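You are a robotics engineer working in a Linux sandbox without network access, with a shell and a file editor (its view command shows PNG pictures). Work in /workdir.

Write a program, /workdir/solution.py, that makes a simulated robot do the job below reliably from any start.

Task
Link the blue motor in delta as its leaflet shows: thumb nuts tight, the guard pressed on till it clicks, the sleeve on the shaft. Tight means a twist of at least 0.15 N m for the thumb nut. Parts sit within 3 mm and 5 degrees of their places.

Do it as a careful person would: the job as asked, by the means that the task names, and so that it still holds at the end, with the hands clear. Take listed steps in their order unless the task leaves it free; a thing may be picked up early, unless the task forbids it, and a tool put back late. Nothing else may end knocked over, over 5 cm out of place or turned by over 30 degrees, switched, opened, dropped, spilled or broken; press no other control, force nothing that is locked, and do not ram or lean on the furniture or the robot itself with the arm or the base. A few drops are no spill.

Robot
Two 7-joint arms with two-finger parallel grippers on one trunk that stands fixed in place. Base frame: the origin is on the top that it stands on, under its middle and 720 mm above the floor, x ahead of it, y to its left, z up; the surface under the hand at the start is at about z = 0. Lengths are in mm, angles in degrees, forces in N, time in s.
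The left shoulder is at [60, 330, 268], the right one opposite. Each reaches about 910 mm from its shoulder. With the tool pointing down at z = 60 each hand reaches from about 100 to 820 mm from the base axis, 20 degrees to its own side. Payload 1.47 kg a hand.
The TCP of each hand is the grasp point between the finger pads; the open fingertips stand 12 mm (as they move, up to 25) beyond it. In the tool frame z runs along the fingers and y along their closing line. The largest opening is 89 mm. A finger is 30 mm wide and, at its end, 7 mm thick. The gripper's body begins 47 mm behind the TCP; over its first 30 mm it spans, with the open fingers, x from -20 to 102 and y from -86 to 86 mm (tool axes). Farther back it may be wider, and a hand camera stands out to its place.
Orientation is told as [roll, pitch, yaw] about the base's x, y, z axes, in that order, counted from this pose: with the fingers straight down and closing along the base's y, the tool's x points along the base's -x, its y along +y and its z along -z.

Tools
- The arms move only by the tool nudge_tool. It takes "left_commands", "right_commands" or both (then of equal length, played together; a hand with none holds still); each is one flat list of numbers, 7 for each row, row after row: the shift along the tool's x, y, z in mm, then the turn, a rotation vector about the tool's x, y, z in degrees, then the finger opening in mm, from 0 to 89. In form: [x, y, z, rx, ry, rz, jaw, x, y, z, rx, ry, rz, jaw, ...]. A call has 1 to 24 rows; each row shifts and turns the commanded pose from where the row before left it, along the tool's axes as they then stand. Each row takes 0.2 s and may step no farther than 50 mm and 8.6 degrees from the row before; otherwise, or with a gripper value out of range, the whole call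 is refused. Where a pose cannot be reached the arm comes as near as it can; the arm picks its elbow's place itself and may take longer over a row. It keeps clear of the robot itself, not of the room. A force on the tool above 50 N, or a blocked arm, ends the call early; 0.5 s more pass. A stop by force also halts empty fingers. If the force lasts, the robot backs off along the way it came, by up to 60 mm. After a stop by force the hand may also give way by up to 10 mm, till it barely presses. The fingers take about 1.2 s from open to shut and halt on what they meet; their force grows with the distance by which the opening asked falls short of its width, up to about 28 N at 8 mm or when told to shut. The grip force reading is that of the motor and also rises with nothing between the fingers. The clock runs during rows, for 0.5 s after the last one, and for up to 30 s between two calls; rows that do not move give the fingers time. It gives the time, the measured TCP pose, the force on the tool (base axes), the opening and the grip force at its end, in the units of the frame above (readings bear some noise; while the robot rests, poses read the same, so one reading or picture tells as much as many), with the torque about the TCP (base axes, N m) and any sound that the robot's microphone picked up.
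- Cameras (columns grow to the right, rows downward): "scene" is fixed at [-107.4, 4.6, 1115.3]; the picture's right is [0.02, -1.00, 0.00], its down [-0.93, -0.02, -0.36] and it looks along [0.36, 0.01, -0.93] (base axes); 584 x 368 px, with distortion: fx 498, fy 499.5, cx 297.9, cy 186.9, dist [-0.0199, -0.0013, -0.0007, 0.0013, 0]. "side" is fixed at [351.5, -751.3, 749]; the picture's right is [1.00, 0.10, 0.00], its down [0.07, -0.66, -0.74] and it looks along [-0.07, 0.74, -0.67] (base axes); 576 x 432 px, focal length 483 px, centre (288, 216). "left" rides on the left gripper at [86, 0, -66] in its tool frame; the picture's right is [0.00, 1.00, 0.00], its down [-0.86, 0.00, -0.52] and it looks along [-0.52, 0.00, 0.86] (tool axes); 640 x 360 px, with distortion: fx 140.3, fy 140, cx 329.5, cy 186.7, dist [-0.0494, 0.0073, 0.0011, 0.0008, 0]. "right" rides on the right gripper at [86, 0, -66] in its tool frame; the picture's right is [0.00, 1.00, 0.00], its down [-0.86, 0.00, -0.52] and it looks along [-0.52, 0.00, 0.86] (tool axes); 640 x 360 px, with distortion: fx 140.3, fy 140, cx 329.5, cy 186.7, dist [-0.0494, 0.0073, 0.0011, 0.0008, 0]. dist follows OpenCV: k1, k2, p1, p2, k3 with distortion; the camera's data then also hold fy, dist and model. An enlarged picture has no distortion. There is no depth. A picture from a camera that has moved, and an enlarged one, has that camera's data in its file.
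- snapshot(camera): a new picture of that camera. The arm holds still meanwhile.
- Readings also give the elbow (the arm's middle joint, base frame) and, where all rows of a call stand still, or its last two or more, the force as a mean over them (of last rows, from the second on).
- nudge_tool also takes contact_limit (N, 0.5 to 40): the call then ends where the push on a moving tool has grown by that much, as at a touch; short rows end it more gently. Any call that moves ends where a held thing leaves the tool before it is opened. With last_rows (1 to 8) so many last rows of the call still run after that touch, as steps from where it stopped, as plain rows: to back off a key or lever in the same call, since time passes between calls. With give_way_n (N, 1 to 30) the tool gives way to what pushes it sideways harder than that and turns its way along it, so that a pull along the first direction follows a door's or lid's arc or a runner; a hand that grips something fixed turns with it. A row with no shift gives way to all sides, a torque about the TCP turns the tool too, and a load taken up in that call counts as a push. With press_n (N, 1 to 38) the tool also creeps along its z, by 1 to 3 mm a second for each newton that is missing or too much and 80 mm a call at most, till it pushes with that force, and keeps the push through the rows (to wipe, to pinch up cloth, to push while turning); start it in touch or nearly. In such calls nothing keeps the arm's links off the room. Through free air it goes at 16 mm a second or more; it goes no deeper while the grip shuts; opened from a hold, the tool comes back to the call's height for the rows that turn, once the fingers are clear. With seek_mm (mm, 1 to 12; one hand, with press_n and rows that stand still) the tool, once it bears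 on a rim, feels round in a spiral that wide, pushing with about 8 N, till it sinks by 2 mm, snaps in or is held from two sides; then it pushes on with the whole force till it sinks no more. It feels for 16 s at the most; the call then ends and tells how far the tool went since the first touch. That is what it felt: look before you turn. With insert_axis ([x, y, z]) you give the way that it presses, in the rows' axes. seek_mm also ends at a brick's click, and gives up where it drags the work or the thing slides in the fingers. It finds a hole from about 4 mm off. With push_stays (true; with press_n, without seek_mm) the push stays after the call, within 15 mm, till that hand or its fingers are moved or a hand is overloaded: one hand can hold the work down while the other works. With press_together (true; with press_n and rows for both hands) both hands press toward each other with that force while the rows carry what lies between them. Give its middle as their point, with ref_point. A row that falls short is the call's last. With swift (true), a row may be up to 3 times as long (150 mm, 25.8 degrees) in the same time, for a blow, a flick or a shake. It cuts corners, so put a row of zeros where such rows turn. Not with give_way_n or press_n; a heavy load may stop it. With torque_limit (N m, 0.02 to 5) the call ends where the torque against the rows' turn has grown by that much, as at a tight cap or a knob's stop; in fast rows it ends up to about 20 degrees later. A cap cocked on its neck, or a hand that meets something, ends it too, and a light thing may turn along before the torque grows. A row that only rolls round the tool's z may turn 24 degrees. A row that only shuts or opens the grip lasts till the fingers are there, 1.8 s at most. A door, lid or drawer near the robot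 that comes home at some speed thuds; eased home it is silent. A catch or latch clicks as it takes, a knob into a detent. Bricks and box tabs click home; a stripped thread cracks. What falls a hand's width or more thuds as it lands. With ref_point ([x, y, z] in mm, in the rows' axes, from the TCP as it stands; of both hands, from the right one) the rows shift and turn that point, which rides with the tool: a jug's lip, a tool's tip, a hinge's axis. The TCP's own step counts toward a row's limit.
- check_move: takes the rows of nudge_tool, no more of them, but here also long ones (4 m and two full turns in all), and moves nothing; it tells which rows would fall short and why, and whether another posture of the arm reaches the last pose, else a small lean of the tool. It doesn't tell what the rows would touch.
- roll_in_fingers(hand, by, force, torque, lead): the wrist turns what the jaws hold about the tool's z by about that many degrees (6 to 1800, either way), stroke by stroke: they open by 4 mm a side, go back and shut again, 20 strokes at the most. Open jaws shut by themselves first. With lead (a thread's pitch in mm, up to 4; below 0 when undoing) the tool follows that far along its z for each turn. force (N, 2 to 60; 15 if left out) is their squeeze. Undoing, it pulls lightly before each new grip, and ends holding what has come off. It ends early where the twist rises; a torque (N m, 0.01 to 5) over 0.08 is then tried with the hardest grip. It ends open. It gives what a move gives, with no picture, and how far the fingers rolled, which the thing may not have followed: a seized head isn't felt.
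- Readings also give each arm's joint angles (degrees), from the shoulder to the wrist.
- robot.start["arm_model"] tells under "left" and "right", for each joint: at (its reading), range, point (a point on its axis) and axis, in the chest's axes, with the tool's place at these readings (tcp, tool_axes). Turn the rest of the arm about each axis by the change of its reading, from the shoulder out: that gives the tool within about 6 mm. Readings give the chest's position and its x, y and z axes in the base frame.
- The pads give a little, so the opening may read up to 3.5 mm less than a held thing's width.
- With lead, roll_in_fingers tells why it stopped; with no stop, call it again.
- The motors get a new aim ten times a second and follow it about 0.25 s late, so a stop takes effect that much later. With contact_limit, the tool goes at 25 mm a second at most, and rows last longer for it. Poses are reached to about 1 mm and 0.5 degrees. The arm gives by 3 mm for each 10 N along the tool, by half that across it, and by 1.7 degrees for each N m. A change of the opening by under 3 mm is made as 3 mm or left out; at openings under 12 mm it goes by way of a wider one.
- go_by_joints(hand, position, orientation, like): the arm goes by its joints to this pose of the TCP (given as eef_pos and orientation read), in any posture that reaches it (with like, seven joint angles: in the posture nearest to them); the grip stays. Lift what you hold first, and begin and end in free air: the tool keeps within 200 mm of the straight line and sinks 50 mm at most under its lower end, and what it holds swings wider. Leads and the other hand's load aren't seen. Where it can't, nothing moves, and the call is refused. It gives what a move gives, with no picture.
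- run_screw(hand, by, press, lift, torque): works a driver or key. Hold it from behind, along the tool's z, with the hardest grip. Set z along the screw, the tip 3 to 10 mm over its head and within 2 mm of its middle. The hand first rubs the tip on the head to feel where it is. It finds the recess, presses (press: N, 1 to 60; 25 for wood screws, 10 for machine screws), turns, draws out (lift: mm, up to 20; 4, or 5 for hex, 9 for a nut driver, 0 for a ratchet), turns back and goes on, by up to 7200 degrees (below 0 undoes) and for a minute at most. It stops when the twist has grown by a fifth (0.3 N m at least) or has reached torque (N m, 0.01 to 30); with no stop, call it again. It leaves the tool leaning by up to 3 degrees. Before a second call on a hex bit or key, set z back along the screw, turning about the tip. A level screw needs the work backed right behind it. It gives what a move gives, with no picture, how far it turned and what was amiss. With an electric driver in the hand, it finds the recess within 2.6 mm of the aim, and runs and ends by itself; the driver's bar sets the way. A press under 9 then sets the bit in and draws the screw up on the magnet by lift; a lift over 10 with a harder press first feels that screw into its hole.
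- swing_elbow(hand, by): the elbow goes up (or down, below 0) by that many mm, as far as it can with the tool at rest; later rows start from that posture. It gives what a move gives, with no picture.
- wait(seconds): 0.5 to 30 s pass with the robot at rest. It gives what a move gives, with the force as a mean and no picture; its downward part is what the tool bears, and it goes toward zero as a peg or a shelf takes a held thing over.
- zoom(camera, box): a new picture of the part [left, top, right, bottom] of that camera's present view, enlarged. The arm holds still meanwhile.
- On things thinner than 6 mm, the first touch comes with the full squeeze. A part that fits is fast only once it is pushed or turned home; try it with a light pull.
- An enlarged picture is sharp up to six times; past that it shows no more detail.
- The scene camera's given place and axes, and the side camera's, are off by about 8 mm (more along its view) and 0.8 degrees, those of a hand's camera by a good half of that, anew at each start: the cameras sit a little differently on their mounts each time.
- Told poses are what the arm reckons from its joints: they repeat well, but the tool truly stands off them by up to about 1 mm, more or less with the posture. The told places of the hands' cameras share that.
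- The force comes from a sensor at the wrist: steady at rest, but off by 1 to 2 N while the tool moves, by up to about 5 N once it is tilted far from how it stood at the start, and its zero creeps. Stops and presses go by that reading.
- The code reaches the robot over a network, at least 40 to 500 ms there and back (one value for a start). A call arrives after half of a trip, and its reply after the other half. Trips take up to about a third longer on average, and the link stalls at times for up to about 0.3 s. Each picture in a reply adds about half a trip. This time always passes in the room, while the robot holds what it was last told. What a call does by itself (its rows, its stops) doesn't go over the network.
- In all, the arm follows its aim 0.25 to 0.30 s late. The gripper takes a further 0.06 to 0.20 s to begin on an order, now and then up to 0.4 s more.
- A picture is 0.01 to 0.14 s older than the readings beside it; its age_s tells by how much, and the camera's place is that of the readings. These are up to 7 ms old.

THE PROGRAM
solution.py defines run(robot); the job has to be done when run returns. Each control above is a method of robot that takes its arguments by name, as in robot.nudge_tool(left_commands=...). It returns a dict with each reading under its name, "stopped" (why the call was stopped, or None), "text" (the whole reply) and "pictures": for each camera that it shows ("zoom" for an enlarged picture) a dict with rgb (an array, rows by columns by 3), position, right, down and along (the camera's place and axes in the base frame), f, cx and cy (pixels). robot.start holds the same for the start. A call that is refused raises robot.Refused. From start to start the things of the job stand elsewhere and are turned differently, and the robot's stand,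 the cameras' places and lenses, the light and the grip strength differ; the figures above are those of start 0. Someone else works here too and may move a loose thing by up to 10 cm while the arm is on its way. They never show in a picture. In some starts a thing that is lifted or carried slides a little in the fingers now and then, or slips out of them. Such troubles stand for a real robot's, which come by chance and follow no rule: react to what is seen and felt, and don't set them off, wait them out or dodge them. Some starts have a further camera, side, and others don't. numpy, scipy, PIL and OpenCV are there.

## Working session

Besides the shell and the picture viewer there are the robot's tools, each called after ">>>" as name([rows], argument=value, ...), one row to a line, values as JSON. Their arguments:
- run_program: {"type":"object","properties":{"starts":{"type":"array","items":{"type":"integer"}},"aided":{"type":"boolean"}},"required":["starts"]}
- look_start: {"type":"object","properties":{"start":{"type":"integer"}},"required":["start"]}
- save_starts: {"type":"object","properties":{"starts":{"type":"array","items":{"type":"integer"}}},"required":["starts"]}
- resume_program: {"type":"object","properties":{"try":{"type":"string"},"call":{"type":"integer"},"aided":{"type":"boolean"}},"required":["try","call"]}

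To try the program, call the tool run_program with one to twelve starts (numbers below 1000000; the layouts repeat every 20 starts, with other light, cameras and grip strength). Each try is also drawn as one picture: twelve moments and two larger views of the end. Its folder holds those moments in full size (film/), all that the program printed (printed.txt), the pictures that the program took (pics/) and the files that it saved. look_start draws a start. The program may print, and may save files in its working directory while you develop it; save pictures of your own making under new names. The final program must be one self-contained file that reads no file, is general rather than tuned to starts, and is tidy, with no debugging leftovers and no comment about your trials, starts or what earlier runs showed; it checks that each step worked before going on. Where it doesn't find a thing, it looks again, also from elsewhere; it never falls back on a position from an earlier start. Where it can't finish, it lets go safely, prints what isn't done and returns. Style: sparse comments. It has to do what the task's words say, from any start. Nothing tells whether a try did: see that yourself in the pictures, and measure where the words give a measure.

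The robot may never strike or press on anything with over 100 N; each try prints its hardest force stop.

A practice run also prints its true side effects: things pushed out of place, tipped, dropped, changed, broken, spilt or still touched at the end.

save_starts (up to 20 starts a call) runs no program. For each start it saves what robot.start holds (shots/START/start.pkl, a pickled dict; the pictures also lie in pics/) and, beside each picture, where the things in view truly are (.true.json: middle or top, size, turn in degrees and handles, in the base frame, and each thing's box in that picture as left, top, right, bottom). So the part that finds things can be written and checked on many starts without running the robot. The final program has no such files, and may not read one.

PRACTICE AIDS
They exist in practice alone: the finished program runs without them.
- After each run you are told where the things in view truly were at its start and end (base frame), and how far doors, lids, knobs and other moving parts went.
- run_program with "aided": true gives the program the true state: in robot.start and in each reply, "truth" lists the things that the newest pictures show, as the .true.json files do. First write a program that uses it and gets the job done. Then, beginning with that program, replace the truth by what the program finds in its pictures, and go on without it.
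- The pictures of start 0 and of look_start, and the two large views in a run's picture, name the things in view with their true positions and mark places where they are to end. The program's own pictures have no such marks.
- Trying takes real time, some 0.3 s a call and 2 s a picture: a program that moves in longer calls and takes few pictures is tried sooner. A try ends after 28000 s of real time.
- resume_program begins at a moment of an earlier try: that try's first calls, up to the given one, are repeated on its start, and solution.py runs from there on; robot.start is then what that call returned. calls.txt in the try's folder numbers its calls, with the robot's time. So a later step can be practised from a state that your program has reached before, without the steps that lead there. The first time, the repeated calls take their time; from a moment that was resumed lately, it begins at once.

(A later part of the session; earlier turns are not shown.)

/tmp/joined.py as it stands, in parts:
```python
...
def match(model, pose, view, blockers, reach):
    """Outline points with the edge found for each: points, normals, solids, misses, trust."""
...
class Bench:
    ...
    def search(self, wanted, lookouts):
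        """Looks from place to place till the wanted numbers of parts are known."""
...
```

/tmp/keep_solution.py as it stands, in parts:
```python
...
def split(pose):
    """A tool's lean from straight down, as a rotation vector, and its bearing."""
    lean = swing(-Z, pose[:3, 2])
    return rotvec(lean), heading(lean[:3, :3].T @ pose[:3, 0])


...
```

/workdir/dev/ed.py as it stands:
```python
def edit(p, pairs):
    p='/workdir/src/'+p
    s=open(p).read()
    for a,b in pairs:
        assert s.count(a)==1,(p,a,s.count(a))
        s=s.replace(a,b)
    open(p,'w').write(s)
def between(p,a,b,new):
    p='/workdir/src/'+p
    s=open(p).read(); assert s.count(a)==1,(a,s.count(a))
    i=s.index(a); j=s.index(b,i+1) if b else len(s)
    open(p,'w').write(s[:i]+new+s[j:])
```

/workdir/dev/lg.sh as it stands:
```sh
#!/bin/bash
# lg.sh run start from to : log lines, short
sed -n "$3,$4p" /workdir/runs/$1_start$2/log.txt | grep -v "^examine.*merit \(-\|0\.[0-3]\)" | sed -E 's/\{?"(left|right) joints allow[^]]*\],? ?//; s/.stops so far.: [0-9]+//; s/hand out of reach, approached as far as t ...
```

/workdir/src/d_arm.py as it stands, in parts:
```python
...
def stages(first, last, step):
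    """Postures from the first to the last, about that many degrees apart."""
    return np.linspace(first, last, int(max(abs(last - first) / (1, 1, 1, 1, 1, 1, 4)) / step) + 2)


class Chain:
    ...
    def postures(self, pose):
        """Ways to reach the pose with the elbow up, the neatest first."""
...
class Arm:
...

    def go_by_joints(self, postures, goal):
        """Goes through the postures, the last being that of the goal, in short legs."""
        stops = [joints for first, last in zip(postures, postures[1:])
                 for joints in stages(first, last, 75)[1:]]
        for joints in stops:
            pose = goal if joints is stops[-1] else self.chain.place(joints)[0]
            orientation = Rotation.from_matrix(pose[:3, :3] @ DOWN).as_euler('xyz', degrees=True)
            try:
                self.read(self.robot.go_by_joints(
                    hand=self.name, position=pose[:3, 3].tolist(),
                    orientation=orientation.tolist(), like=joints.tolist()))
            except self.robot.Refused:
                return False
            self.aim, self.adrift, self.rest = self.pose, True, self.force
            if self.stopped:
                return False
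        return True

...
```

```bash
cd /workdir; n=$(grep -n "pick -> True" runs/027_start18/log.txt | head -1 | cut -d: -f1); dev/lg.sh 027 18 $n 400 190
```

```text
pick -> True
  #142 t=143.2 r n=1 [236.9 -115.6 104.4] [0.0 0.1 -102.4] F [0.5 -0.4 -0.3] Tz 0.0 o 19.2 q 50 -27 1 165 1 42 -28 ez 553   
  #143 t=145.3 r n=0 [400.2 -350.2 290.1] [0.2 -0.2 179.9] F [0.6 -0.4 -0.3] Tz 0.0 o 19.2 q -4 -27 0 132 -0 75 -3 ez 553 {'like': '-4 -27 0 132 0 75 -4'}  
  #145 t=146.5 r n=1 [400.0 -349.8 290.2] [-0.3 0.4 -180.0] F [0.5 -0.3 -0.4] Tz -0.01 o 19.2 q -3 -27 -0 133 0 74 -4 ez 552   
  #146 t=148.4 r n=0 [570.3 -218.0 351.9] [-29.0 37.9 168.2] F [0.4 -0.4 -0.8] Tz 0.17 o 19.2 q 6 -18 4 133 39 25 -18 ez 563 {'like': '5 -18 5 133 40 25 -19'}  
REFUSED go_by_joints it found no way there; nothing moved
  #148 t=151.2 r n=7 [591.5 -285.6 348.3] [-45.1 50.3 122.6] F [0.2 -0.6 -1.2] Tz 0.24 o 19.2 q 6 -10 16 135 77 -23 -30 ez 565   
  #149 t=152.4 r n=0 [591.6 -284.8 348.8] [-44.0 50.4 123.6] F [0.5 -0.5 -0.7] Tz 0.22 o 19.2 q 12 -9 11 134 81 -24 -35 ez 565 {'like': '13 -9 10 134 80 -24 -34'}  
TO A True
REFUSED go_by_joints it found no way there; nothing moved
DIRECT [  6. -19.   5. 133.  40.  26. -18.] False
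  #150 t=153.9 r n=0 [605.6 -254.4 365.5] [-45.5 48.9 133.0] F [0.7 -1.0 -1.1] Tz 0.3 o 19.2 q 10 -11 10 133 74 -12 -34 ez 566 {'like': '11 -12 9 134 70 -12 -30'}  
PART 0.25 True
  #151 t=155.3 r n=0 [603.5 -227.7 373.8] [-42.7 46.9 145.0] F [1.2 -0.5 -1.0] Tz 0.24 o 19.2 q 10 -14 7 134 59 1 -25 ez 565 {'like': '10 -14 8 134 60 1 -26'}  
PART 0.5 True
  #152 t=156.6 r n=0 [589.1 -209.8 371.7] [-37.2 43.7 157.4] F [0.2 -0.2 -0.7] Tz 0.16 o 19.2 q 7 -17 7 133 51 14 -23 ez 564 {'like': '8 -16 6 133 50 14 -22'}  
PART 0.75 True
  #153 t=157.8 r n=0 [565.3 -205.7 360.5] [-29.7 38.1 168.8] F [0.6 -0.3 -0.8] Tz 0.16 o 19.2 q 6 -19 5 133 40 26 -18 ez 562 {'like': '6 -19 5 133 40 26 -18'}  
PART 1 True
REFUSED go_by_joints it found no way there; nothing moved
  #155 t=160.7 r n=7 [591.9 -285.3 348.5] [-45.0 50.1 123.0] F [0.4 -0.3 -0.7] Tz 0.21 o 19.2 q 5 -10 17 135 77 -22 -30 ez 565   
  #156 t=161.9 r n=0 [592.0 -285.1 348.3] [-44.5 50.5 123.4] F [0.4 -0.6 -0.7] Tz 0.24 o 19.2 q 12 -9 11 135 78 -24 -32 ez 566 {'like': '13 -9 10 134 80 -24 -34'}  
TO A True
  #158 t=164.4 r n=7 [564.9 -204.9 361.2] [-30.0 37.9 168.5] F [0.4 -0.2 -0.9] Tz 0.15 o 19.2 q -10 -20 20 132 48 30 -23 ez 560   
CART True [-10.4 -20.   19.6 131.9  47.9  29.7 -22.8]
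REFUSED go_by_joints it found no way there; nothing moved
  #160 t=167.2 r n=7 [591.6 -284.8 349.2] [-44.5 50.2 123.5] F [0.4 -0.3 -0.7] Tz 0.21 o 19.2 q 15 -9 8 134 80 -24 -34 ez 566   
  #161 t=168.3 r n=0 [592.0 -285.1 349.3] [-44.5 50.2 123.6] F [0.5 -0.7 -0.8] Tz 0.25 o 19.2 q 15 -9 8 134 80 -24 -34 ez 566 {'like': '13 -9 10 134 80 -24 -34'}  
TO A True
REFUSED go_by_joints it found no way there; nothing moved
DIRECT [ 13.  -3.   5. 123.  32.  34. -31.] False
  #162 t=169.8 r n=0 [617.5 -222.1 349.0] [-39.5 50.2 144.0] F [0.2 -0.4 0.3] Tz 0.22 o 19.2 q 11 -7 11 130 73 -9 -39 ez 565 {'like': '13 -8 9 131 68 -10 -33'}  
PART 0.25 True
  #163 t=171.1 r n=0 [620.2 -168.1 336.2] [-31.2 47.7 165.6] F [0.2 -0.6 -0.8] Tz 0.21 o 19.2 q 7 -6 14 128 58 5 -34 ez 565 {'like': '13 -6 8 128 56 5 -32'}  
PART 0.5 True
  #164 t=172.3 r n=0 [604.7 -131.7 312.3] [-21.9 41.1 -173.9] F [0.4 -0.6 -0.7] Tz 0.17 o 19.2 q 5 -4 14 125 44 20 -32 ez 564 {'like': '13 -4 6 126 44 20 -32'}  
PART 0.75 True
  #165 t=173.6 r n=0 [575.6 -121.4 281.1] [-15.0 31.2 -158.0] F [0.3 -0.5 -0.7] Tz 0.09 o 19.2 q 4 -3 14 123 33 34 -31 ez 563 {'like': '13 -3 5 123 32 34 -31'}  
PART 1 True
REFUSED go_by_joints it found no way there; nothing moved
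  #167 t=177.0 r n=10 [591.8 -284.3 347.4] [-44.2 50.6 123.5] F [0.3 -0.8 -0.9] Tz 0.28 o 19.2 q 14 -9 9 134 79 -25 -33 ez 566   
  #168 t=178.0 r n=0 [592.1 -285.2 348.8] [-44.7 50.3 123.2] F [0.3 -0.7 -0.7] Tz 0.25 o 19.2 q 14 -9 9 134 79 -24 -33 ez 566 {'like': '13 -9 10 134 80 -24 -34'}  
TO A True
  #170 t=181.1 r n=10 [575.3 -120.8 280.3] [-14.6 30.8 -157.9] F [0.7 -0.9 -0.5] Tz 0.15 o 19.2 q -8 -3 25 123 33 35 -31 ez 563   
CART True [ -7.7  -3.2  25.3 122.6  32.9  34.9 -31.3]
REFUSED go_by_joints it found no way there; nothing moved
  #172 t=184.7 r n=10 [592.4 -285.0 348.2] [-44.6 50.0 123.4] F [0.4 -1.1 -1.2] Tz 0.32 o 19.2 q 18 -9 5 134 80 -24 -34 ez 566   
  #173 t=185.8 r n=0 [592.7 -284.7 349.0] [-44.5 50.0 123.5] F [0.4 -0.8 -1.0] Tz 0.27 o 19.2 q 12 -9 11 134 80 -23 -34 ez 566 {'like': '13 -9 10 134 80 -24 -34'}  
TO A True
REFUSED go_by_joints it found no way there; nothing moved
DIRECT [ -5. -10.   5. 136.  56.  23.   8.] False
  #174 t=187.4 r n=0 [605.1 -288.0 332.3] [-48.1 40.0 122.6] F [0.3 -0.4 -0.9] Tz 0.23 o 19.2 q 12 -9 6 134 76 -13 -26 ez 566 {'like': '8 -9 9 134 74 -12 -24'}  
PART 0.25 True
  #175 t=188.7 r n=0 [608.3 -292.1 312.1] [-48.4 29.3 123.6] F [0.3 -0.3 -0.6] Tz 0.22 o 19.2 q 3 -10 8 135 68 -0 -13 ez 566 {'like': '4 -10 8 135 68 -0 -13'}  
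PART 0.5 True
  #176 t=189.9 r n=0 [601.1 -299.8 288.6] [-46.6 17.7 124.1] F [0.5 -0.6 -0.6] Tz 0.23 o 19.2 q -2 -10 7 135 61 12 -2 ez 566 {'like': '-0 -10 6 136 62 11 -2'}  
PART 0.75 True
  #177 t=191.1 r n=0 [583.3 -309.5 263.3] [-43.1 6.0 123.2] F [0.7 -0.8 -1.1] Tz 0.21 o 19.2 q -5 -10 5 136 55 23 9 ez 566 {'like': '-5 -10 5 136 56 23 8'}  
PART 1 True
REFUSED go_by_joints it found no way there; nothing moved
  #179 t=193.9 r n=7 [591.1 -284.6 348.9] [-44.7 50.5 123.2] F [0.2 -0.5 -0.6] Tz 0.24 o 19.2 q 9 -9 13 135 78 -24 -32 ez 565   
  #180 t=194.9 r n=0 [592.2 -284.7 348.5] [-44.7 50.3 123.2] F [0.3 -0.6 -0.8] Tz 0.24 o 19.2 q 9 -9 13 135 78 -23 -32 ez 565 {'like': '13 -9 10 134 80 -24 -34'}  
TO A True
  #182 t=197.6 r n=6 [582.3 -308.9 264.5] [-43.0 6.0 123.2] F [0.5 -0.5 -0.6] Tz 0.17 o 19.2 q -24 -11 23 135 59 26 6 ez 565   
CART True [-24.1 -10.8  23.  135.3  59.3  26.    6.2]
REFUSED go_by_joints it found no way there; nothing moved
  #184 t=200.4 r n=7 [591.1 -285.0 347.9] [-44.6 50.3 123.1] F [0.3 -0.6 -1.1] Tz 0.25 o 19.2 q 6 -9 16 135 79 -23 -32 ez 565   
  #185 t=201.5 r n=0 [592.2 -285.0 349.0] [-44.7 50.1 123.0] F [0.4 -0.5 -0.8] Tz 0.24 o 19.2 q 12 -9 10 134 80 -24 -34 ez 566 {'like': '13 -9 10 134 80 -24 -34'}  
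TO A True
REFUSED go_by_joints it found no way there; nothing moved
DIRECT [  8. -14.   9. 150.  11.   2. -52.] False
  #186 t=203.1 r n=0 [598.3 -257.3 343.2] [-22.3 59.5 157.4] F [-0.3 -0.2 -1.0] Tz 0.22 o 19.2 q 12 -10 9 137 64 -18 -40 ez 566 {'like': '12 -10 10 138 63 -18 -38'}  
PART 0.25 True
  #187 t=204.6 r n=0 [590.1 -228.8 321.2] [8.4 57.5 -160.9] F [0.4 -0.6 -0.7] Tz 0.24 o 19.2 q 11 -11 10 140 54 -11 -50 ez 566 {'like': '10 -12 10 142 46 -11 -43'}  
PART 0.5 True
  #188 t=206.0 r n=0 [569.2 -208.5 283.9] [26.2 45.2 -131.4] F [0.3 -1.1 -1.3] Tz 0.25 o 19.2 q 9 -13 10 146 28 -5 -48 ez 565 {'like': '9 -13 9 146 28 -4 -48'}  
PART 0.75 True
  #189 t=207.3 r n=0 [537.1 -200.9 238.3] [31.8 28.9 -112.7] F [0.2 -0.6 -1.1] Tz 0.2 o 19.2 q 10 -14 7 150 10 2 -52 ez 565 {'like': '8 -14 9 150 11 2 -52'}  
PART 1 True
REFUSED go_by_joints it found no way there; nothing moved
  #191 t=212.4 r n=18 [592.8 -283.6 349.2] [-44.6 50.5 123.0] F [0.3 -0.4 -1.3] Tz 0.25 o 19.2 q -28 -15 47 138 68 -16 -17 ez 560   
  #192 t=214.2 r n=0 [591.9 -285.1 348.4] [-44.4 50.3 123.3] F [0.5 -0.6 -0.9] Tz 0.24 o 19.2 q 13 -9 10 134 80 -24 -34 ez 566 {'like': '13 -9 10 134 80 -24 -34'}  
TO A True
  #194 t=218.8 r n=18 [537.3 -200.9 237.8] [31.7 28.7 -112.8] F [0.7 -0.6 -1.4] Tz 0.18 o 19.2 q -2 -14 21 149 26 3 -64 ez 564   
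CART True [ -1.5 -14.3  20.7 149.   26.    3.1 -63.8]
END real=243 cpu=28
```

```bash
cd /workdir/dev; python3 - <<'E'
from ed import *
edit('d_arm.py',[('''    def go_by_joints(self, postures, goal):
        """Goes through the postures, the last being that of the goal, in short legs."""
        stops = [joints for first, last in zip(postures, postures[1:])
                 for joints in stages(first, last, 75)[1:]]
''','''    def go_by_joints(self, postures, goal, step=75):
        """Goes through the postures, the last being that of the goal; splits a refused leg."""
        stops = [joints for first, last in zip(postures, postures[1:])
                 for joints in stages(first, last, step)[1:]]
'''),
('''            except self.robot.Refused:
                return False
            self.aim, self.adrift''','''            except self.robot.Refused:
                if step < 10 or not self.go_by_joints([self.joints, joints], pose, step / 3):
                    return False
            self.aim, self.adrift''')])
E
cd ..; for s in 108 110 115 103 100; do for n in $(grep -n "pick -> WARN" runs/025_start$s/log.txt | cut -d: -f1); do echo "== $s line $n"; a=$(head -$n runs/025_start$s/log.txt | grep -n "^pick .* hold" | tail -1 | cut -d: -f1); dev/lg.sh 025 $s $a $((n-2)) 215 | sed -E 's/ Tz [-0-9.]+//; s/ q [-0-9 ]+ez [0-9]+//' | head -8; done; done
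```

```text
== 108 line 839
pick right sleeve hold 0 [ 196.6 -255.1   42.5] z[-0.   -0.41 -0.91] x89.3
  #822 t=1046.8 r n=5 [196.1 -252.1 56.4] [-0.1 -23.8 -90.3] F [-0.4 -0.1 -0.2] o 31.6 {cl6}  
  #823 t=1048.4 r n=5 [196.2 -255.1 41.9] [0.0 -24.2 -90.4] F [-0.3 -0.1 -0.3] o 31.6 {cl6}  
  #824 t=1049.6 r n=1 [196.2 -255.2 41.9] [0.0 -24.2 -90.4] F [-0.2 -0.3 0.0] o 27.2   
  #825 t=1050.6 r n=1 [196.2 -255.1 41.8] [0.0 -24.2 -90.4] F [-0.3 0.0 -0.5] o 32.0   
== 108 line 859
pick right sleeve hold 0 [ 196.4 -261.8   41.8] z[-0.   -0.57 -0.82] x89.7
  #840 t=1070.1 r n=5 [196.8 -257.2 55.0] [-0.2 -35.0 -90.3] F [-0.3 -0.2 -0.3] o 32.0 {cl6}  
  #841 t=1071.7 r n=5 [196.4 -261.7 41.4] [-0.2 -35.0 -90.3] F [-0.4 0.1 -0.6] o 32.0 {cl6}  
  #842 t=1072.9 r n=1 [196.4 -261.8 41.4] [-0.3 -35.0 -89.8] F [-0.1 -0.6 -0.5] o 28.0   
  #843 t=1073.9 r n=1 [196.4 -261.8 41.4] [-0.3 -35.0 -89.7] F [-0.4 -0.2 -0.5] o 31.6   
== 110 line 371
pick right nut hold 0 [ 180.2 -148.8   41.9] z[-0.1  -0.03 -0.99] x15.0
  #369 t=403.6 r n=5 [181.8 -148.7 56.0] [0.0 -5.8 -165.1] F [0.0 0.4 0.1] o 30.4 {cl6}  
  #370 t=405.2 r n=5 [181.2 -149.0 42.8] [0.0 -5.8 -165.1] F [-0.3 0.8 -0.2] o 30.4 {cl6}  
  #371 t=406.4 r n=1 [181.2 -149.0 42.7] [0.0 -5.8 -165.1] F [-0.2 0.6 -0.3] o 0.0   
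  #372 t=407.8 r n=1 [181.2 -149.0 42.7] [0.0 -5.8 -165.1] F [-0.1 0.7 -0.4] o 30.0   
== 110 line 974
pick right sleeve hold 0 [ 196.6 -266.6   41.4] z[-0.   -0.57 -0.82] x89.6
  #953 t=1223.4 r n=5 [196.7 -261.7 54.4] [0.1 -35.1 -90.2] F [-0.7 0.3 -0.2] o 31.7 {cl6}  
  #954 t=1225.0 r n=5 [197.1 -265.9 41.2] [0.1 -35.1 -90.7] F [-0.9 0.5 -0.1] o 31.7 {cl6}  
  #955 t=1226.2 r n=1 [196.7 -266.0 41.2] [0.0 -35.1 -90.7] F [-2.9 0.6 -0.1] o 28.1   
  #956 t=1227.8 r n=1 [197.5 -266.1 41.1] [0.0 -35.1 -90.7] F [-0.9 0.5 -0.2] o 31.7   
== 115 line 195
pick left link hold 1 [198.1 125.4  28.1] z[ 0.1   0.04 -0.99] x20.4
  #208 t=228.5 l n=5 [197.6 124.7 41.7] [0.3 5.8 -159.7] F [0.4 0.6 0.3] o 26.1 {cl6}  
  #209 t=230.0 l n=5 [197.8 124.4 38.4] [0.3 5.9 -159.7] F [-0.1 0.4 1.6] o 26.1 {cl6} {'stopped': ' 3 (left hand): force by as much as was asked; the commanded pose now li'} 
== 115 line 211
pick left link hold 1 [198.8 125.1  28.1] z[ 0.1   0.04 -0.99] x-159.4
  #220 t=247.2 l n=5 [198.1 124.5 42.2] [-0.1 -6.1 20.6] F [0.5 0.0 0.3] o 26.1 {cl6}  
  #221 t=248.8 l n=5 [199.3 124.5 38.4] [-0.1 -6.1 20.6] F [0.4 0.6 2.4] o 26.1 {cl6} {'stopped': ' 4 (left hand): force by as much as was asked; the commanded pose now li'} 
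== 115 line 563
pick right nut hold 9 [ 360.8 -223.1   42.6] z[-0.  0. -1.] x56.9
  #548 t=776.1 r n=5 [360.6 -223.6 55.9] [0.2 0.2 -122.9] F [0.0 0.2 0.3] o 29.6 {cl6}  
  #549 t=777.9 r n=5 [360.7 -223.4 42.3] [0.1 0.2 -122.9] F [0.3 -0.3 -0.1] o 29.6 {cl6}  
  #550 t=779.5 r n=1 [360.8 -223.4 42.4] [-0.2 -0.1 -122.9] F [0.4 0.1 -0.1] o 0.0   
  #551 t=781.2 r n=1 [360.7 -223.4 42.3] [-0.2 -0.1 -122.9] F [0.2 0.0 -0.2] o 29.9   
== 103 line 275
pick left link hold 1 [239.7  37.9  37.1] z[ 0.1   0.03 -0.99] x-162.9
  #276 t=309.1 l n=5 [238.5 38.0 51.2] [0.0 -6.0 17.0] F [0.1 -0.5 0.6] o 26.0 {cl6}  
  #277 t=310.8 l n=5 [239.5 37.8 37.6] [0.0 -6.0 17.0] F [0.1 0.2 0.6] o 26.0 {cl6}  
  #278 t=312.2 l n=1 [239.4 37.8 37.6] [0.0 -6.0 17.0] F [0.2 0.1 0.7] o 0.0   
  #279 t=313.7 l n=1 [239.4 37.8 37.6] [0.0 -6.0 17.0] F [-0.1 -0.1 0.8] o 26.0   
== 103 line 1094
pick left guard hold 9 [409.9 235.1  75.1] z[ 0.  0. -1.] x-44.9
  #1031 t=1442.3 l n=5 [409.8 235.6 89.3] [0.1 0.1 135.1] F [0.5 -0.2 0.8] o 36.1 {cl6}  
  #1032 t=1444.0 l n=5 [410.1 235.2 75.4] [-0.4 -0.1 135.1] F [0.3 0.1 0.5] o 36.1 {cl6}  
  #1033 t=1445.5 l n=1 [410.1 235.2 75.5] [-0.4 0.0 135.0] F [0.5 0.1 0.5] o 25.5   
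  #1034 t=1447.0 l n=4 [409.9 235.2 135.5] [0.0 -0.1 135.0] F [0.4 0.0 0.4] o 0.0  {'stopped': ' 4 (left hand): the held thing left the tool; the commanded pose is now the meas
sight_held [-0.   0.  66.3] z[-0. -0. -1.] x135.0
sight_held -> #1034 WARN lost [-0.   0.  66.3] z[-0. -0. -1.] x135.0 0.96
look_for_dropped WARN
== 100 line 346
pick right nut hold 8 [ 502.5 -327.7   36.1] z[-0. -0. -1.] x-10.7
  #347 t=394.7 r n=5 [501.7 -327.6 49.7] [0.0 -0.2 169.2] F [0.3 -0.2 0.1] o 29.6 {cl6}  
  #348 t=396.4 r n=5 [502.0 -327.5 36.2] [0.0 -0.2 169.2] F [0.3 -0.2 0.1] o 29.6 {cl6}  
  #349 t=397.9 r n=1 [502.8 -327.9 35.9] [0.0 -0.1 169.2] F [0.1 -0.1 0.0] o 0.0   
  #350 t=399.4 r n=1 [502.7 -327.8 35.8] [0.0 -0.1 169.2] F [0.2 -0.2 0.1] o 30.0   
```

```bash
cd /workdir; n=$(grep -n "pulls_free -> WARN" runs/025_start110/log.txt | head -1 | cut -d: -f1); dev/lg.sh 025 110 $((n-24)) $((n+28)) 260 | grep -v check | sed -E 's/ q [-0-9 ]+ez [0-9]+//'
```

```text
  #990 t=1271.6 r n=1 [446.4 -339.4 91.3] [-0.1 -11.9 135.3] F [-1.2 0.6 -0.2] Tz 0.0 o 32.0   
approach -> True
pick right sleeve hold 0 [ 441.5 -336.2   31.6] z[-0.15  0.15 -0.98] x-45.0
  #991 t=1274.1 r n=5 [442.1 -337.7 46.5] [0.0 -12.0 135.2] F [-0.7 0.5 0.5] Tz 0.01 o 32.0 {cl6}  
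  #992 t=1275.7 r n=5 [441.6 -336.5 32.0] [0.0 -12.0 135.1] F [-0.4 0.5 -0.3] Tz 0.01 o 32.0 {cl6}  
  #993 t=1277.0 r n=1 [441.5 -336.4 32.4] [0.0 -12.0 135.1] F [-0.6 0.4 -0.3] Tz 0.01 o 21.4   
  #994 t=1278.5 r n=4 [445.6 -340.9 92.0] [0.0 -12.0 135.1] F [-0.5 0.4 0.0] Tz 0.03 o 21.4   
sight_held [-18.7  -0.   26.7] z[ 0.98  0.   -0.21] x-180.0
sight_held -> #995 True [-18.7  -0.   26.7] z[ 0.98  0.   -0.21] x-180.0 0.74
pick -> True
  #998 t=1280.0 r n=2 [445.6 -340.3 180.2] [0.0 -11.9 135.1] F [-0.2 0.4 -0.3] Tz 0.01 o 21.4   
  #999 t=1282.5 r n=0 [250.8 -153.1 180.2] [-0.1 -11.9 89.8] F [-0.8 0.6 0.2] Tz 0.0 o 21.4 {'like': '40 -49 -5 166 7 56 123'}  
  #1001 t=1283.6 r n=2 [251.7 -153.8 128.0] [0.0 -12.0 89.8] F [-0.3 0.6 -0.2] Tz 0.0 o 21.4   
  #1002 t=1285.4 r n=1 [251.4 -152.7 98.2] [0.0 -12.0 89.8] F [-0.9 0.8 -0.3] Tz -0.01 o 21.4 {cl8}  
sight_held [-18.7  -0.   26.7] z[ 0.98  0.   -0.21] x-180.0
sight_held -> #1003 True [-18.7  -0.   26.7] z[ 0.98  0.   -0.21] x-180.0 0.76
sight_shaft -> #1004 [252.1  10.1 154.3] z[-0. -0.  1.] x-0.3 0.4
  #1006 t=1286.9 r n=1 [251.4 -152.8 98.3] [-0.1 -12.0 89.8] F [-1.0 0.7 -0.1] Tz -0.01 o 21.4   
line_up -> [ 251.6 -115.3   97.5] z[ 0.    0.21 -0.98] x-90.3
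  #1007 t=1288.9 r n=16 [252.2 -140.1 98.5] [-0.1 -12.0 89.8] F [-0.5 0.4 0.2] Tz 0.0 o 21.4 {cl5} {'stopped': ' 7 (right hand): force by as much as was asked; the commanded pose now l'} 
  #1008 t=1308.7 r n=5 [245.3 -110.9 98.5] [0.5 -11.5 89.1] F [-0.4 -7.6 -4.0] Tz -0.21 o 21.4 {'press_n': 8 'seek_mm': 4} {'the right tool went since the first touch': [-6.8 2.8 0.4]} 
  #1009 t=1309.5 r n=1 [245.5 -111.0 98.4] [0.8 -11.6 89.1] F [-2.5 -3.1 -3.8] Tz -0.24 o 21.4   
  #1010 t=1310.5 r n=11 [245.7 -111.1 98.4] [0.7 -11.9 89.2] F [-0.5 0.0 -0.3] Tz -0.03 o 21.4 {cl9} {'stopped': ' 2 (right hand): force by as much as was asked; the commanded pose now l'} 
pulls_free -> WARN fast
insert -> True off [-5.88  4.18  0.9 ] load [ 0.5 -0.7 -0.2]
  #1011 t=1311.5 r n=1 [245.7 -111.1 98.4] [0.7 -11.9 89.2] F [-0.7 0.4 0.2] Tz -0.01 o 27.7   
  #1012 t=1312.7 r n=3 [245.6 -111.4 148.7] [0.6 -11.9 89.2] F [-0.5 0.7 -0.2] Tz -0.01 o 27.7   
  #1015 t=1314.5 l n=1 [150.2 600.8 290.5] [0.3 0.0 -160.0] F [0.1 -1.0 0.2] Tz 0.0 o 0.0   
  #1016 t=1316.9 l n=0 [333.3 404.5 187.7] [8.7 -1.3 -127.0] F [0.1 -1.3 0.3] Tz 0.02 o 0.0 {'like': '-18 -40 -3 159 7 57 29'}  
  #1017 t=1319.2 l n=0 [252.3 170.3 94.8] [0.1 -15.0 -90.0] F [-0.1 -1.3 0.3] Tz 0.0 o 0.0 {'like': '37 -40 -7 177 14 36 110'}  
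  #1019 t=1320.1 l n=1 [253.6 171.7 94.6] [0.1 -15.0 -90.5] F [-0.1 -1.2 0.3] Tz 0.01 o 0.0   
  #1020 t=1322.6 l n=17 [253.1 146.9 95.0] [0.1 -15.0 -90.6] F [0.4 0.2 0.2] Tz 0.01 o 0.0 {cl3.5} {'stopped': ' 10 (left hand): force by as much as was asked; the commanded pose now l'} 
lay_on -> touch at -1.1
  #1023 t=1324.1 r n=1 [245.8 -111.9 180.3] [0.7 -11.9 89.2] F [-0.6 0.7 -0.3] Tz -0.01 o 0.0   
  #1024 t=1325.3 r n=0 [251.2 -179.8 179.7] [-0.1 -15.1 89.8] F [-0.8 0.5 -0.3] Tz -0.01 o 0.0 {'like': '24 -55 3 169 18 61 108'}  
  #1026 t=1326.3 r n=2 [251.0 -180.1 95.2] [0.1 -15.0 89.9] F [-0.1 0.2 0.1] Tz 0.02 o 0.0   
  #1027 t=1329.8 r n=21 [251.6 -143.6 94.3] [0.0 -15.0 89.4] F [-0.9 -0.1 0.2] Tz -0.03 o 0.0 {cl3.5} {'stopped': ' 15 (right hand): force by as much as was asked; the commanded pose now '} 
lay_on -> touch at 0.3
  #1028 t=1334.4 r n=20 [250.5 -139.3 94.0] [0.5 -13.6 88.8] F [1.3 -37.5 10.0] Tz -0.06 o 0.0 {'press_n': 38}  ('L' [253.1 150.2 94.9] [0.8 9.5 3.3])
  #1029 t=1335.4 r n=2 [251.5 -153.4 97.8] [-0.1 -14.8 89.5] F [-0.9 0.2 -0.2] Tz -0.01 o 0.0   
  #1030 t=1337.0 l n=5 [252.4 149.1 95.1] [-0.1 -14.2 -90.3] F [0.8 23.1 7.6] Tz -0.09 o 0.0   
  #1031 t=1338.0 l n=2 [252.0 169.2 95.1] [0.1 -14.1 -90.1] F [0.0 -1.3 0.4] Tz 0.01 o 0.0   
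  #1032 t=1339.0 r n=2 [251.3 -124.0 142.6] [-0.1 -14.7 89.4] F [-0.6 0.5 0.0] Tz 0.0 o 51.2   
push_home -> True [252.1  10.1 154.3] z[-0. -0.  1.] x-0.3 sleeve [ 5.   6.2 -1.1] z[0.01 0.03 1.  ] x-3.0
finish_part -> True
attempt -> True
  #1036 t=1340.3 l n=2 [252.5 169.4 180.7] [0.3 -14.1 -90.1] F [0.0 -1.1 0.6] Tz 0.0 o 0.0   
  #1037 t=1342.7 l n=0 [318.0 402.7 235.2] [7.3 -0.9 -125.7] F [-0.2 -1.2 0.0] Tz 0.02 o 0.0 {'like': '-20 -46 -1 154 6 68 32'}  
  #1038 t=1345.2 l n=0 [149.9 599.9 289.9] [0.1 -0.1 -159.7] F [-0.1 -1.1 0.6] Tz 0.0 o 0.0 {'like': '-72 -39 0 140 0 78 -52'}  
  #1040 t=1346.0 l n=1 [149.8 600.0 289.9] [0.0 -0.1 -160.2] F [-0.1 -1.3 0.5] Tz 0.0 o 0.0   
  #1043 t=1347.0 r n=1 [251.5 -124.1 142.7] [-0.1 -14.8 89.4] F [-0.7 0.3 -0.1] Tz 0.0 o 59.7   
  #1044 t=1349.4 r n=0 [348.5 -372.1 214.7] [-8.9 -1.5 127.8] F [-0.4 0.3 0.0] Tz 0.01 o 59.7 {'like': '-22 -40 7 154 14 62 30'}  
```

```bash
cd /workdir; for s in 100 101 102 103 105 108 109 110 111 115 116 118; do awk -v s=$s '/=====/{step=$3" "$4" "$5} /seek_mm/{match($0,/t=[0-9.]+/); t=substr($0,RSTART+2,RLENGTH-2); match($0,/first touch.: \[[^]]*\]/); print s, step, "dt", t-last, substr($0,RSTART,RLENGTH)} / t=[0-9]/{match($0,/t=[0-9.]+/); last=substr($0,RSTART+2,RLENGTH-2)}' runs/025_start$s/log.txt; done; echo; grep -h "^insert" runs/025_start*/log.txt | awk '{print $3}' | sort | uniq -c; python3 - <<'E'
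import re,glob,numpy as np
rows=[]
for f in sorted(glob.glob('/workdir/runs/025_start*/log.txt')):
    step=''
    for l in open(f):
        if '=====' in l: step=l.split()[2]
        m=re.match(r'insert -> (\w+) off \[(.*?)\] load \[(.*?)\]',l)
        if m: rows.append((step,np.array(m[2].split(),float),np.array(m[3].split(),float)))
for k in ('link','thumb','guard','shaft'):
    a=np.array([r[1] for r in rows if r[0]==k]); b=np.array([r[2] for r in rows if r[0]==k])
    print(k,len(a),'off mean',a.mean(0).round(2),'min',a.min(0),'max',a.max(0),'load max',np.abs(b).max(0))
E
```

```text
101 thumb nut 5 dt 10.6 first touch': [-0.5, -0.4, -0.1]
103 link 2 t=238.2 dt 18 first touch': [-1.3, 1.1, -0.4]
103 thumb nut 1 dt 6 first touch': [0.0, 0.6, -4.6]
103 thumb nut 6 dt 5.8 first touch': [-2.9, -0.1, -5.1]
103 shaft sleeve t=1496.1 dt 6.9 first touch': [1.2, 28.6, 2.7]
105 link 1 t=117.9 dt 3.4 first touch': [-0.4, 1.3, -12.3]
105 link 3 t=229.9 dt 3.3 first touch': [-0.6, 0.4, -12.3]
105 thumb nut 1 dt 5 first touch': [0.1, -0.8, -4.6]
105 thumb nut 4 dt 5.7 first touch': [-0.3, -0.6, -4.5]
105 thumb nut 6 dt 18.1 first touch': [-0.2, 0.4, -0.2]
105 shaft sleeve t=1245.5 dt 20.2 first touch': [-4.2, 2.9, 0.3]
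108 link 2 t=150.4 dt 18 first touch': [-1.4, -0.1, -0.7]
109 link 3 t=259.7 dt 3.4 first touch': [0.0, -0.9, -12.8]
109 thumb nut 4 dt 6.8 first touch': [-0.2, -0.6, -3.8]
109 thumb nut 5 dt 6.2 first touch': [-0.6, -0.3, -4.5]
109 shaft sleeve t=1299.6 dt 7.9 first touch': [2.4, 28.5, 1.7]
110 link 1 t=80.1 dt 17.8 first touch': [-1.8, 1.4, -0.6]
110 thumb nut 2 dt 3.6 first touch': [0.3, -1.9, -5.1]
110 shaft sleeve t=1264.4 dt 19.8 first touch': [-6.8, 2.8, 0.4]
111 link 2 t=194.3 dt 17.9 first touch': [-1.4, 0.6, -0.2]
111 thumb nut 3 dt 6.9 first touch': [-0.5, -1.0, -4.7]
115 thumb nut 1 dt 7.2 first touch': [-0.7, 1.1, -4.8]
116 link 3 t=221.0 dt 18.3 first touch': [-0.3, -0.1, -0.3]
116 thumb nut 4 dt 6.4 first touch': [0.3, -1.1, -4.5]
116 thumb nut 5 dt 8.3 first touch': [-0.8, -1.4, -5.1]
116 thumb nut 6 dt 17.6 first touch': [-0.7, -0.9, -0.7]
116 shaft sleeve t=1238.5 dt 4.3 first touch': [-0.3, 26.7, 0.0]
118 thumb nut 6 dt 10.9 first touch': [-4.1, 0.2, -5.1]

    132 True
link 36 off mean [-0.16 -0.09 -0.08] min [-2.3  -0.76 -1.59] max [0.62 1.01 1.46] load max [11.4  9.8 14.9]
thumb 72 off mean [ 0.02 -0.1   0.06] min [-3.65 -1.78 -1.74] max [1.24 0.82 1.22] load max [ 5.7 11.2 10.7]
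guard 12 off mean [ 1.04 -1.06 -1.99] min [ 0.12 -1.91 -4.38] max [ 2.19 -0.64 -1.07] load max [13.8 17.5 38.9]
shaft 12 off mean [-0.5   0.38  0.49] min [-5.88 -2.24 -0.8 ] max [2.12 4.18 2.23] load max [2.5 9.8 5. ]
```

```bash
cd /workdir; python3 - <<'E'
import re,glob,numpy as np
for f in sorted(glob.glob('/workdir/runs/025_start*/log.txt')):
    out=[];tz=[]
    for l in open(f):
        m=re.search(r' t=([\d.]+) .* Tz ([-\d.]+) o ([\d.]+)',l)
        if m: tz.append((float(m[2]),float(m[3])))
        if l.startswith('tighten ->'):
            last=tz[-12:]; held=[t for t,o in last if o<23]; idle=[t for t,o in last if o>25]
            out.append(f'{max(held,key=abs):.2f}/{idle[-1]:.2f}')
    print(f.split('/')[-2],out)
E
grep -n -B14 "^tighten ->" runs/025_start100/log.txt | sed -n 1,15p | sed -E 's/ q [-0-9 ]+ez [0-9]+//' | cut -c1-220
```

```text
025_start100 ['0.27/0.01', '0.27/0.00', '0.30/0.00', '0.36/-0.01', '0.27/-0.01', '0.41/0.00']
025_start101 ['0.31/0.01', '0.31/-0.01', '0.27/0.00', '0.26/0.00', '0.27/0.00', '0.34/0.00']
025_start102 ['0.36/0.01', '0.37/0.02', '0.39/0.02', '0.44/0.01', '0.32/0.02', '0.39/0.02']
025_start103 ['0.31/0.01', '0.28/0.01', '0.38/0.01', '0.29/0.00', '0.34/0.01', '0.28/0.01']
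025_start105 ['0.30/0.00', '0.26/0.00', '0.44/0.00', '0.26/0.00', '0.31/0.00', '0.30/-0.01']
025_start108 ['0.26/-0.01', '0.25/0.00', '0.32/0.00', '0.31/-0.01', '0.26/-0.01', '0.31/-0.02']
025_start109 ['0.35/0.01', '0.29/0.02', '0.35/0.01', '0.35/0.01', '0.29/0.01', '0.42/0.03']
025_start110 ['0.29/0.02', '0.28/0.01', '0.29/0.00', '0.33/0.01', '0.30/0.01', '0.44/0.02']
025_start111 ['0.27/-0.01', '0.26/-0.01', '0.27/0.00', '0.42/0.01', '0.37/0.01', '0.36/0.02']
025_start115 ['0.33/0.01', '0.33/0.00', '0.29/-0.02', '0.30/-0.01', '0.30/-0.02', '0.27/-0.01']
025_start116 ['0.39/0.00', '0.28/0.01', '0.31/0.00', '0.28/0.01', '0.27/0.00', '0.27/0.00']
025_start118 ['0.31/-0.01', '0.26/0.00', '0.34/-0.02', '0.32/-0.03', '0.25/-0.02', '0.30/-0.04']
308-  #315 t=345.3 l n=1 [373.2, 20.2, 197.4] [-0.1, 0.2, -7.1] F [0.1, 0.8, 0.1] Tz 0.0 o 27.2   
309-  #316 t=346.2 l n=1 [373.5, 20.1, 198.7] [-0.1, 0.2, -7.1] F [-0.1, 0.4, 0.3] Tz 0.01 o 27.2   
310-  #317 t=349.3 l n=12 [373.1, 19.8, 198.6] [0.2, -0.1, -79.0] F [0.0, 0.5, 0.2] Tz 0.0 o 27.2   
311-  #318 t=350.2 l n=1 [373.2, 20.3, 198.6] [0.2, -0.1, -79.3] F [0.0, 0.6, 0.1] Tz 0.0 o 27.2   
312-  #319 t=351.5 l n=1 [373.1, 20.2, 198.6] [0.2, -0.1, -79.3] F [-0.7, 0.6, 0.2] Tz 0.0 o 20.7   
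313-  #320 t=357.8 l n=24 [372.9, 20.1, 197.7] [0.0, 0.1, -7.1] F [0.8, -0.4, 0.2] Tz -0.02 o 20.7 {'torque_limit': 0.15}  
314-  #321 t=359.7 l n=1 [373.1, 20.1, 198.4] [0.0, 0.1, -7.1] F [0.0, 0.5, 0.1] Tz 0.01 o 26.8   
315-  #322 t=360.6 l n=1 [373.1, 20.1, 198.6] [0.0, 0.1, -7.1] F [0.0, 0.6, 0.0] Tz 0.01 o 26.8   
316-  #323 t=363.8 l n=12 [373.3, 20.3, 199.2] [0.1, 0.1, -79.5] F [-0.1, 0.2, -0.2] Tz 0.0 o 26.8   
317-  #324 t=364.7 l n=1 [373.3, 20.3, 199.1] [0.1, 0.1, -79.7] F [0.0, 0.2, -0.2] Tz 0.01 o 26.8   
318-  #325 t=366.1 l n=1 [373.0, 20.2, 199.1] [0.1, 0.1, -79.6] F [-0.5, 0.3, -0.1] Tz 0.02 o 19.6   
319-  #326 t=367.8 l n=24 [373.0, 20.1, 198.9] [0.0, 0.0, -129.6] F [-0.5, 0.9, 0.2] Tz -0.18 o 19.2 {'torque_limit': 0.15} {'stopped': 'stopped in row 6 (left hand): the torque grew by the amount asked; the commanded po
320-  #327 t=368.7 l n=1 [373.1, 20.2, 198.9] [0.0, 0.0, -134.4] F [-0.4, 0.3, 0.3] Tz 0.27 o 19.6   
321-  #328 t=370.0 l n=1 [373.1, 20.2, 198.9] [0.0, 0.0, -135.1] F [0.0, 0.5, 0.1] Tz 0.01 o 26.8   
322:tighten -> True
```

```bash
cd /workdir; ls; wc -l src/*.py; cat dev/build.sh; cat dev/ed.py
```

```text
__pycache__
dev
pics
runs
shots
solution.py
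src
src_bak_0030
src_bak_025
src_bak_2119
src_bak_2300
start0
   81 src/a_geom.py
   74 src/b_view.py
  395 src/c_fit.py
  250 src/d_arm.py
  292 src/e_room.py
  323 src/f_bench.py
  385 src/g_job.py
  100 src/harness.py
   27 src/t_collect.py
    1 src/t_full.py
   33 src/t_geo.py
    6 src/t_quick.py
   24 src/t_reach.py
   24 src/t_refuse.py
   12 src/t_sleeve.py
 2027 total
#!/bin/bash
# build.sh [test file]: joins the parts; with a test file the harness is added
cd /workdir
cat src/[a-g]_*.py > /tmp/joined.py
if [ -n "$1" ]; then cat /tmp/joined.py src/harness.py src/$1 > solution.py; else cp /tmp/joined.py solution.py; fi
cp /tmp/joined.py dev/sol.py
python3 -m py_compile solution.py
def edit(p, pairs):
    p='/workdir/src/'+p
    s=open(p).read()
    for a,b in pairs:
        assert s.count(a)==1,(p,a,s.count(a))
        s=s.replace(a,b)
    open(p,'w').write(s)
def between(p,a,b,new):
    p='/workdir/src/'+p
    s=open(p).read(); assert s.count(a)==1,(a,s.count(a))
    i=s.index(a); j=s.index(b,i+1) if b else len(s)
    open(p,'w').write(s[:i]+new+s[j:])
```

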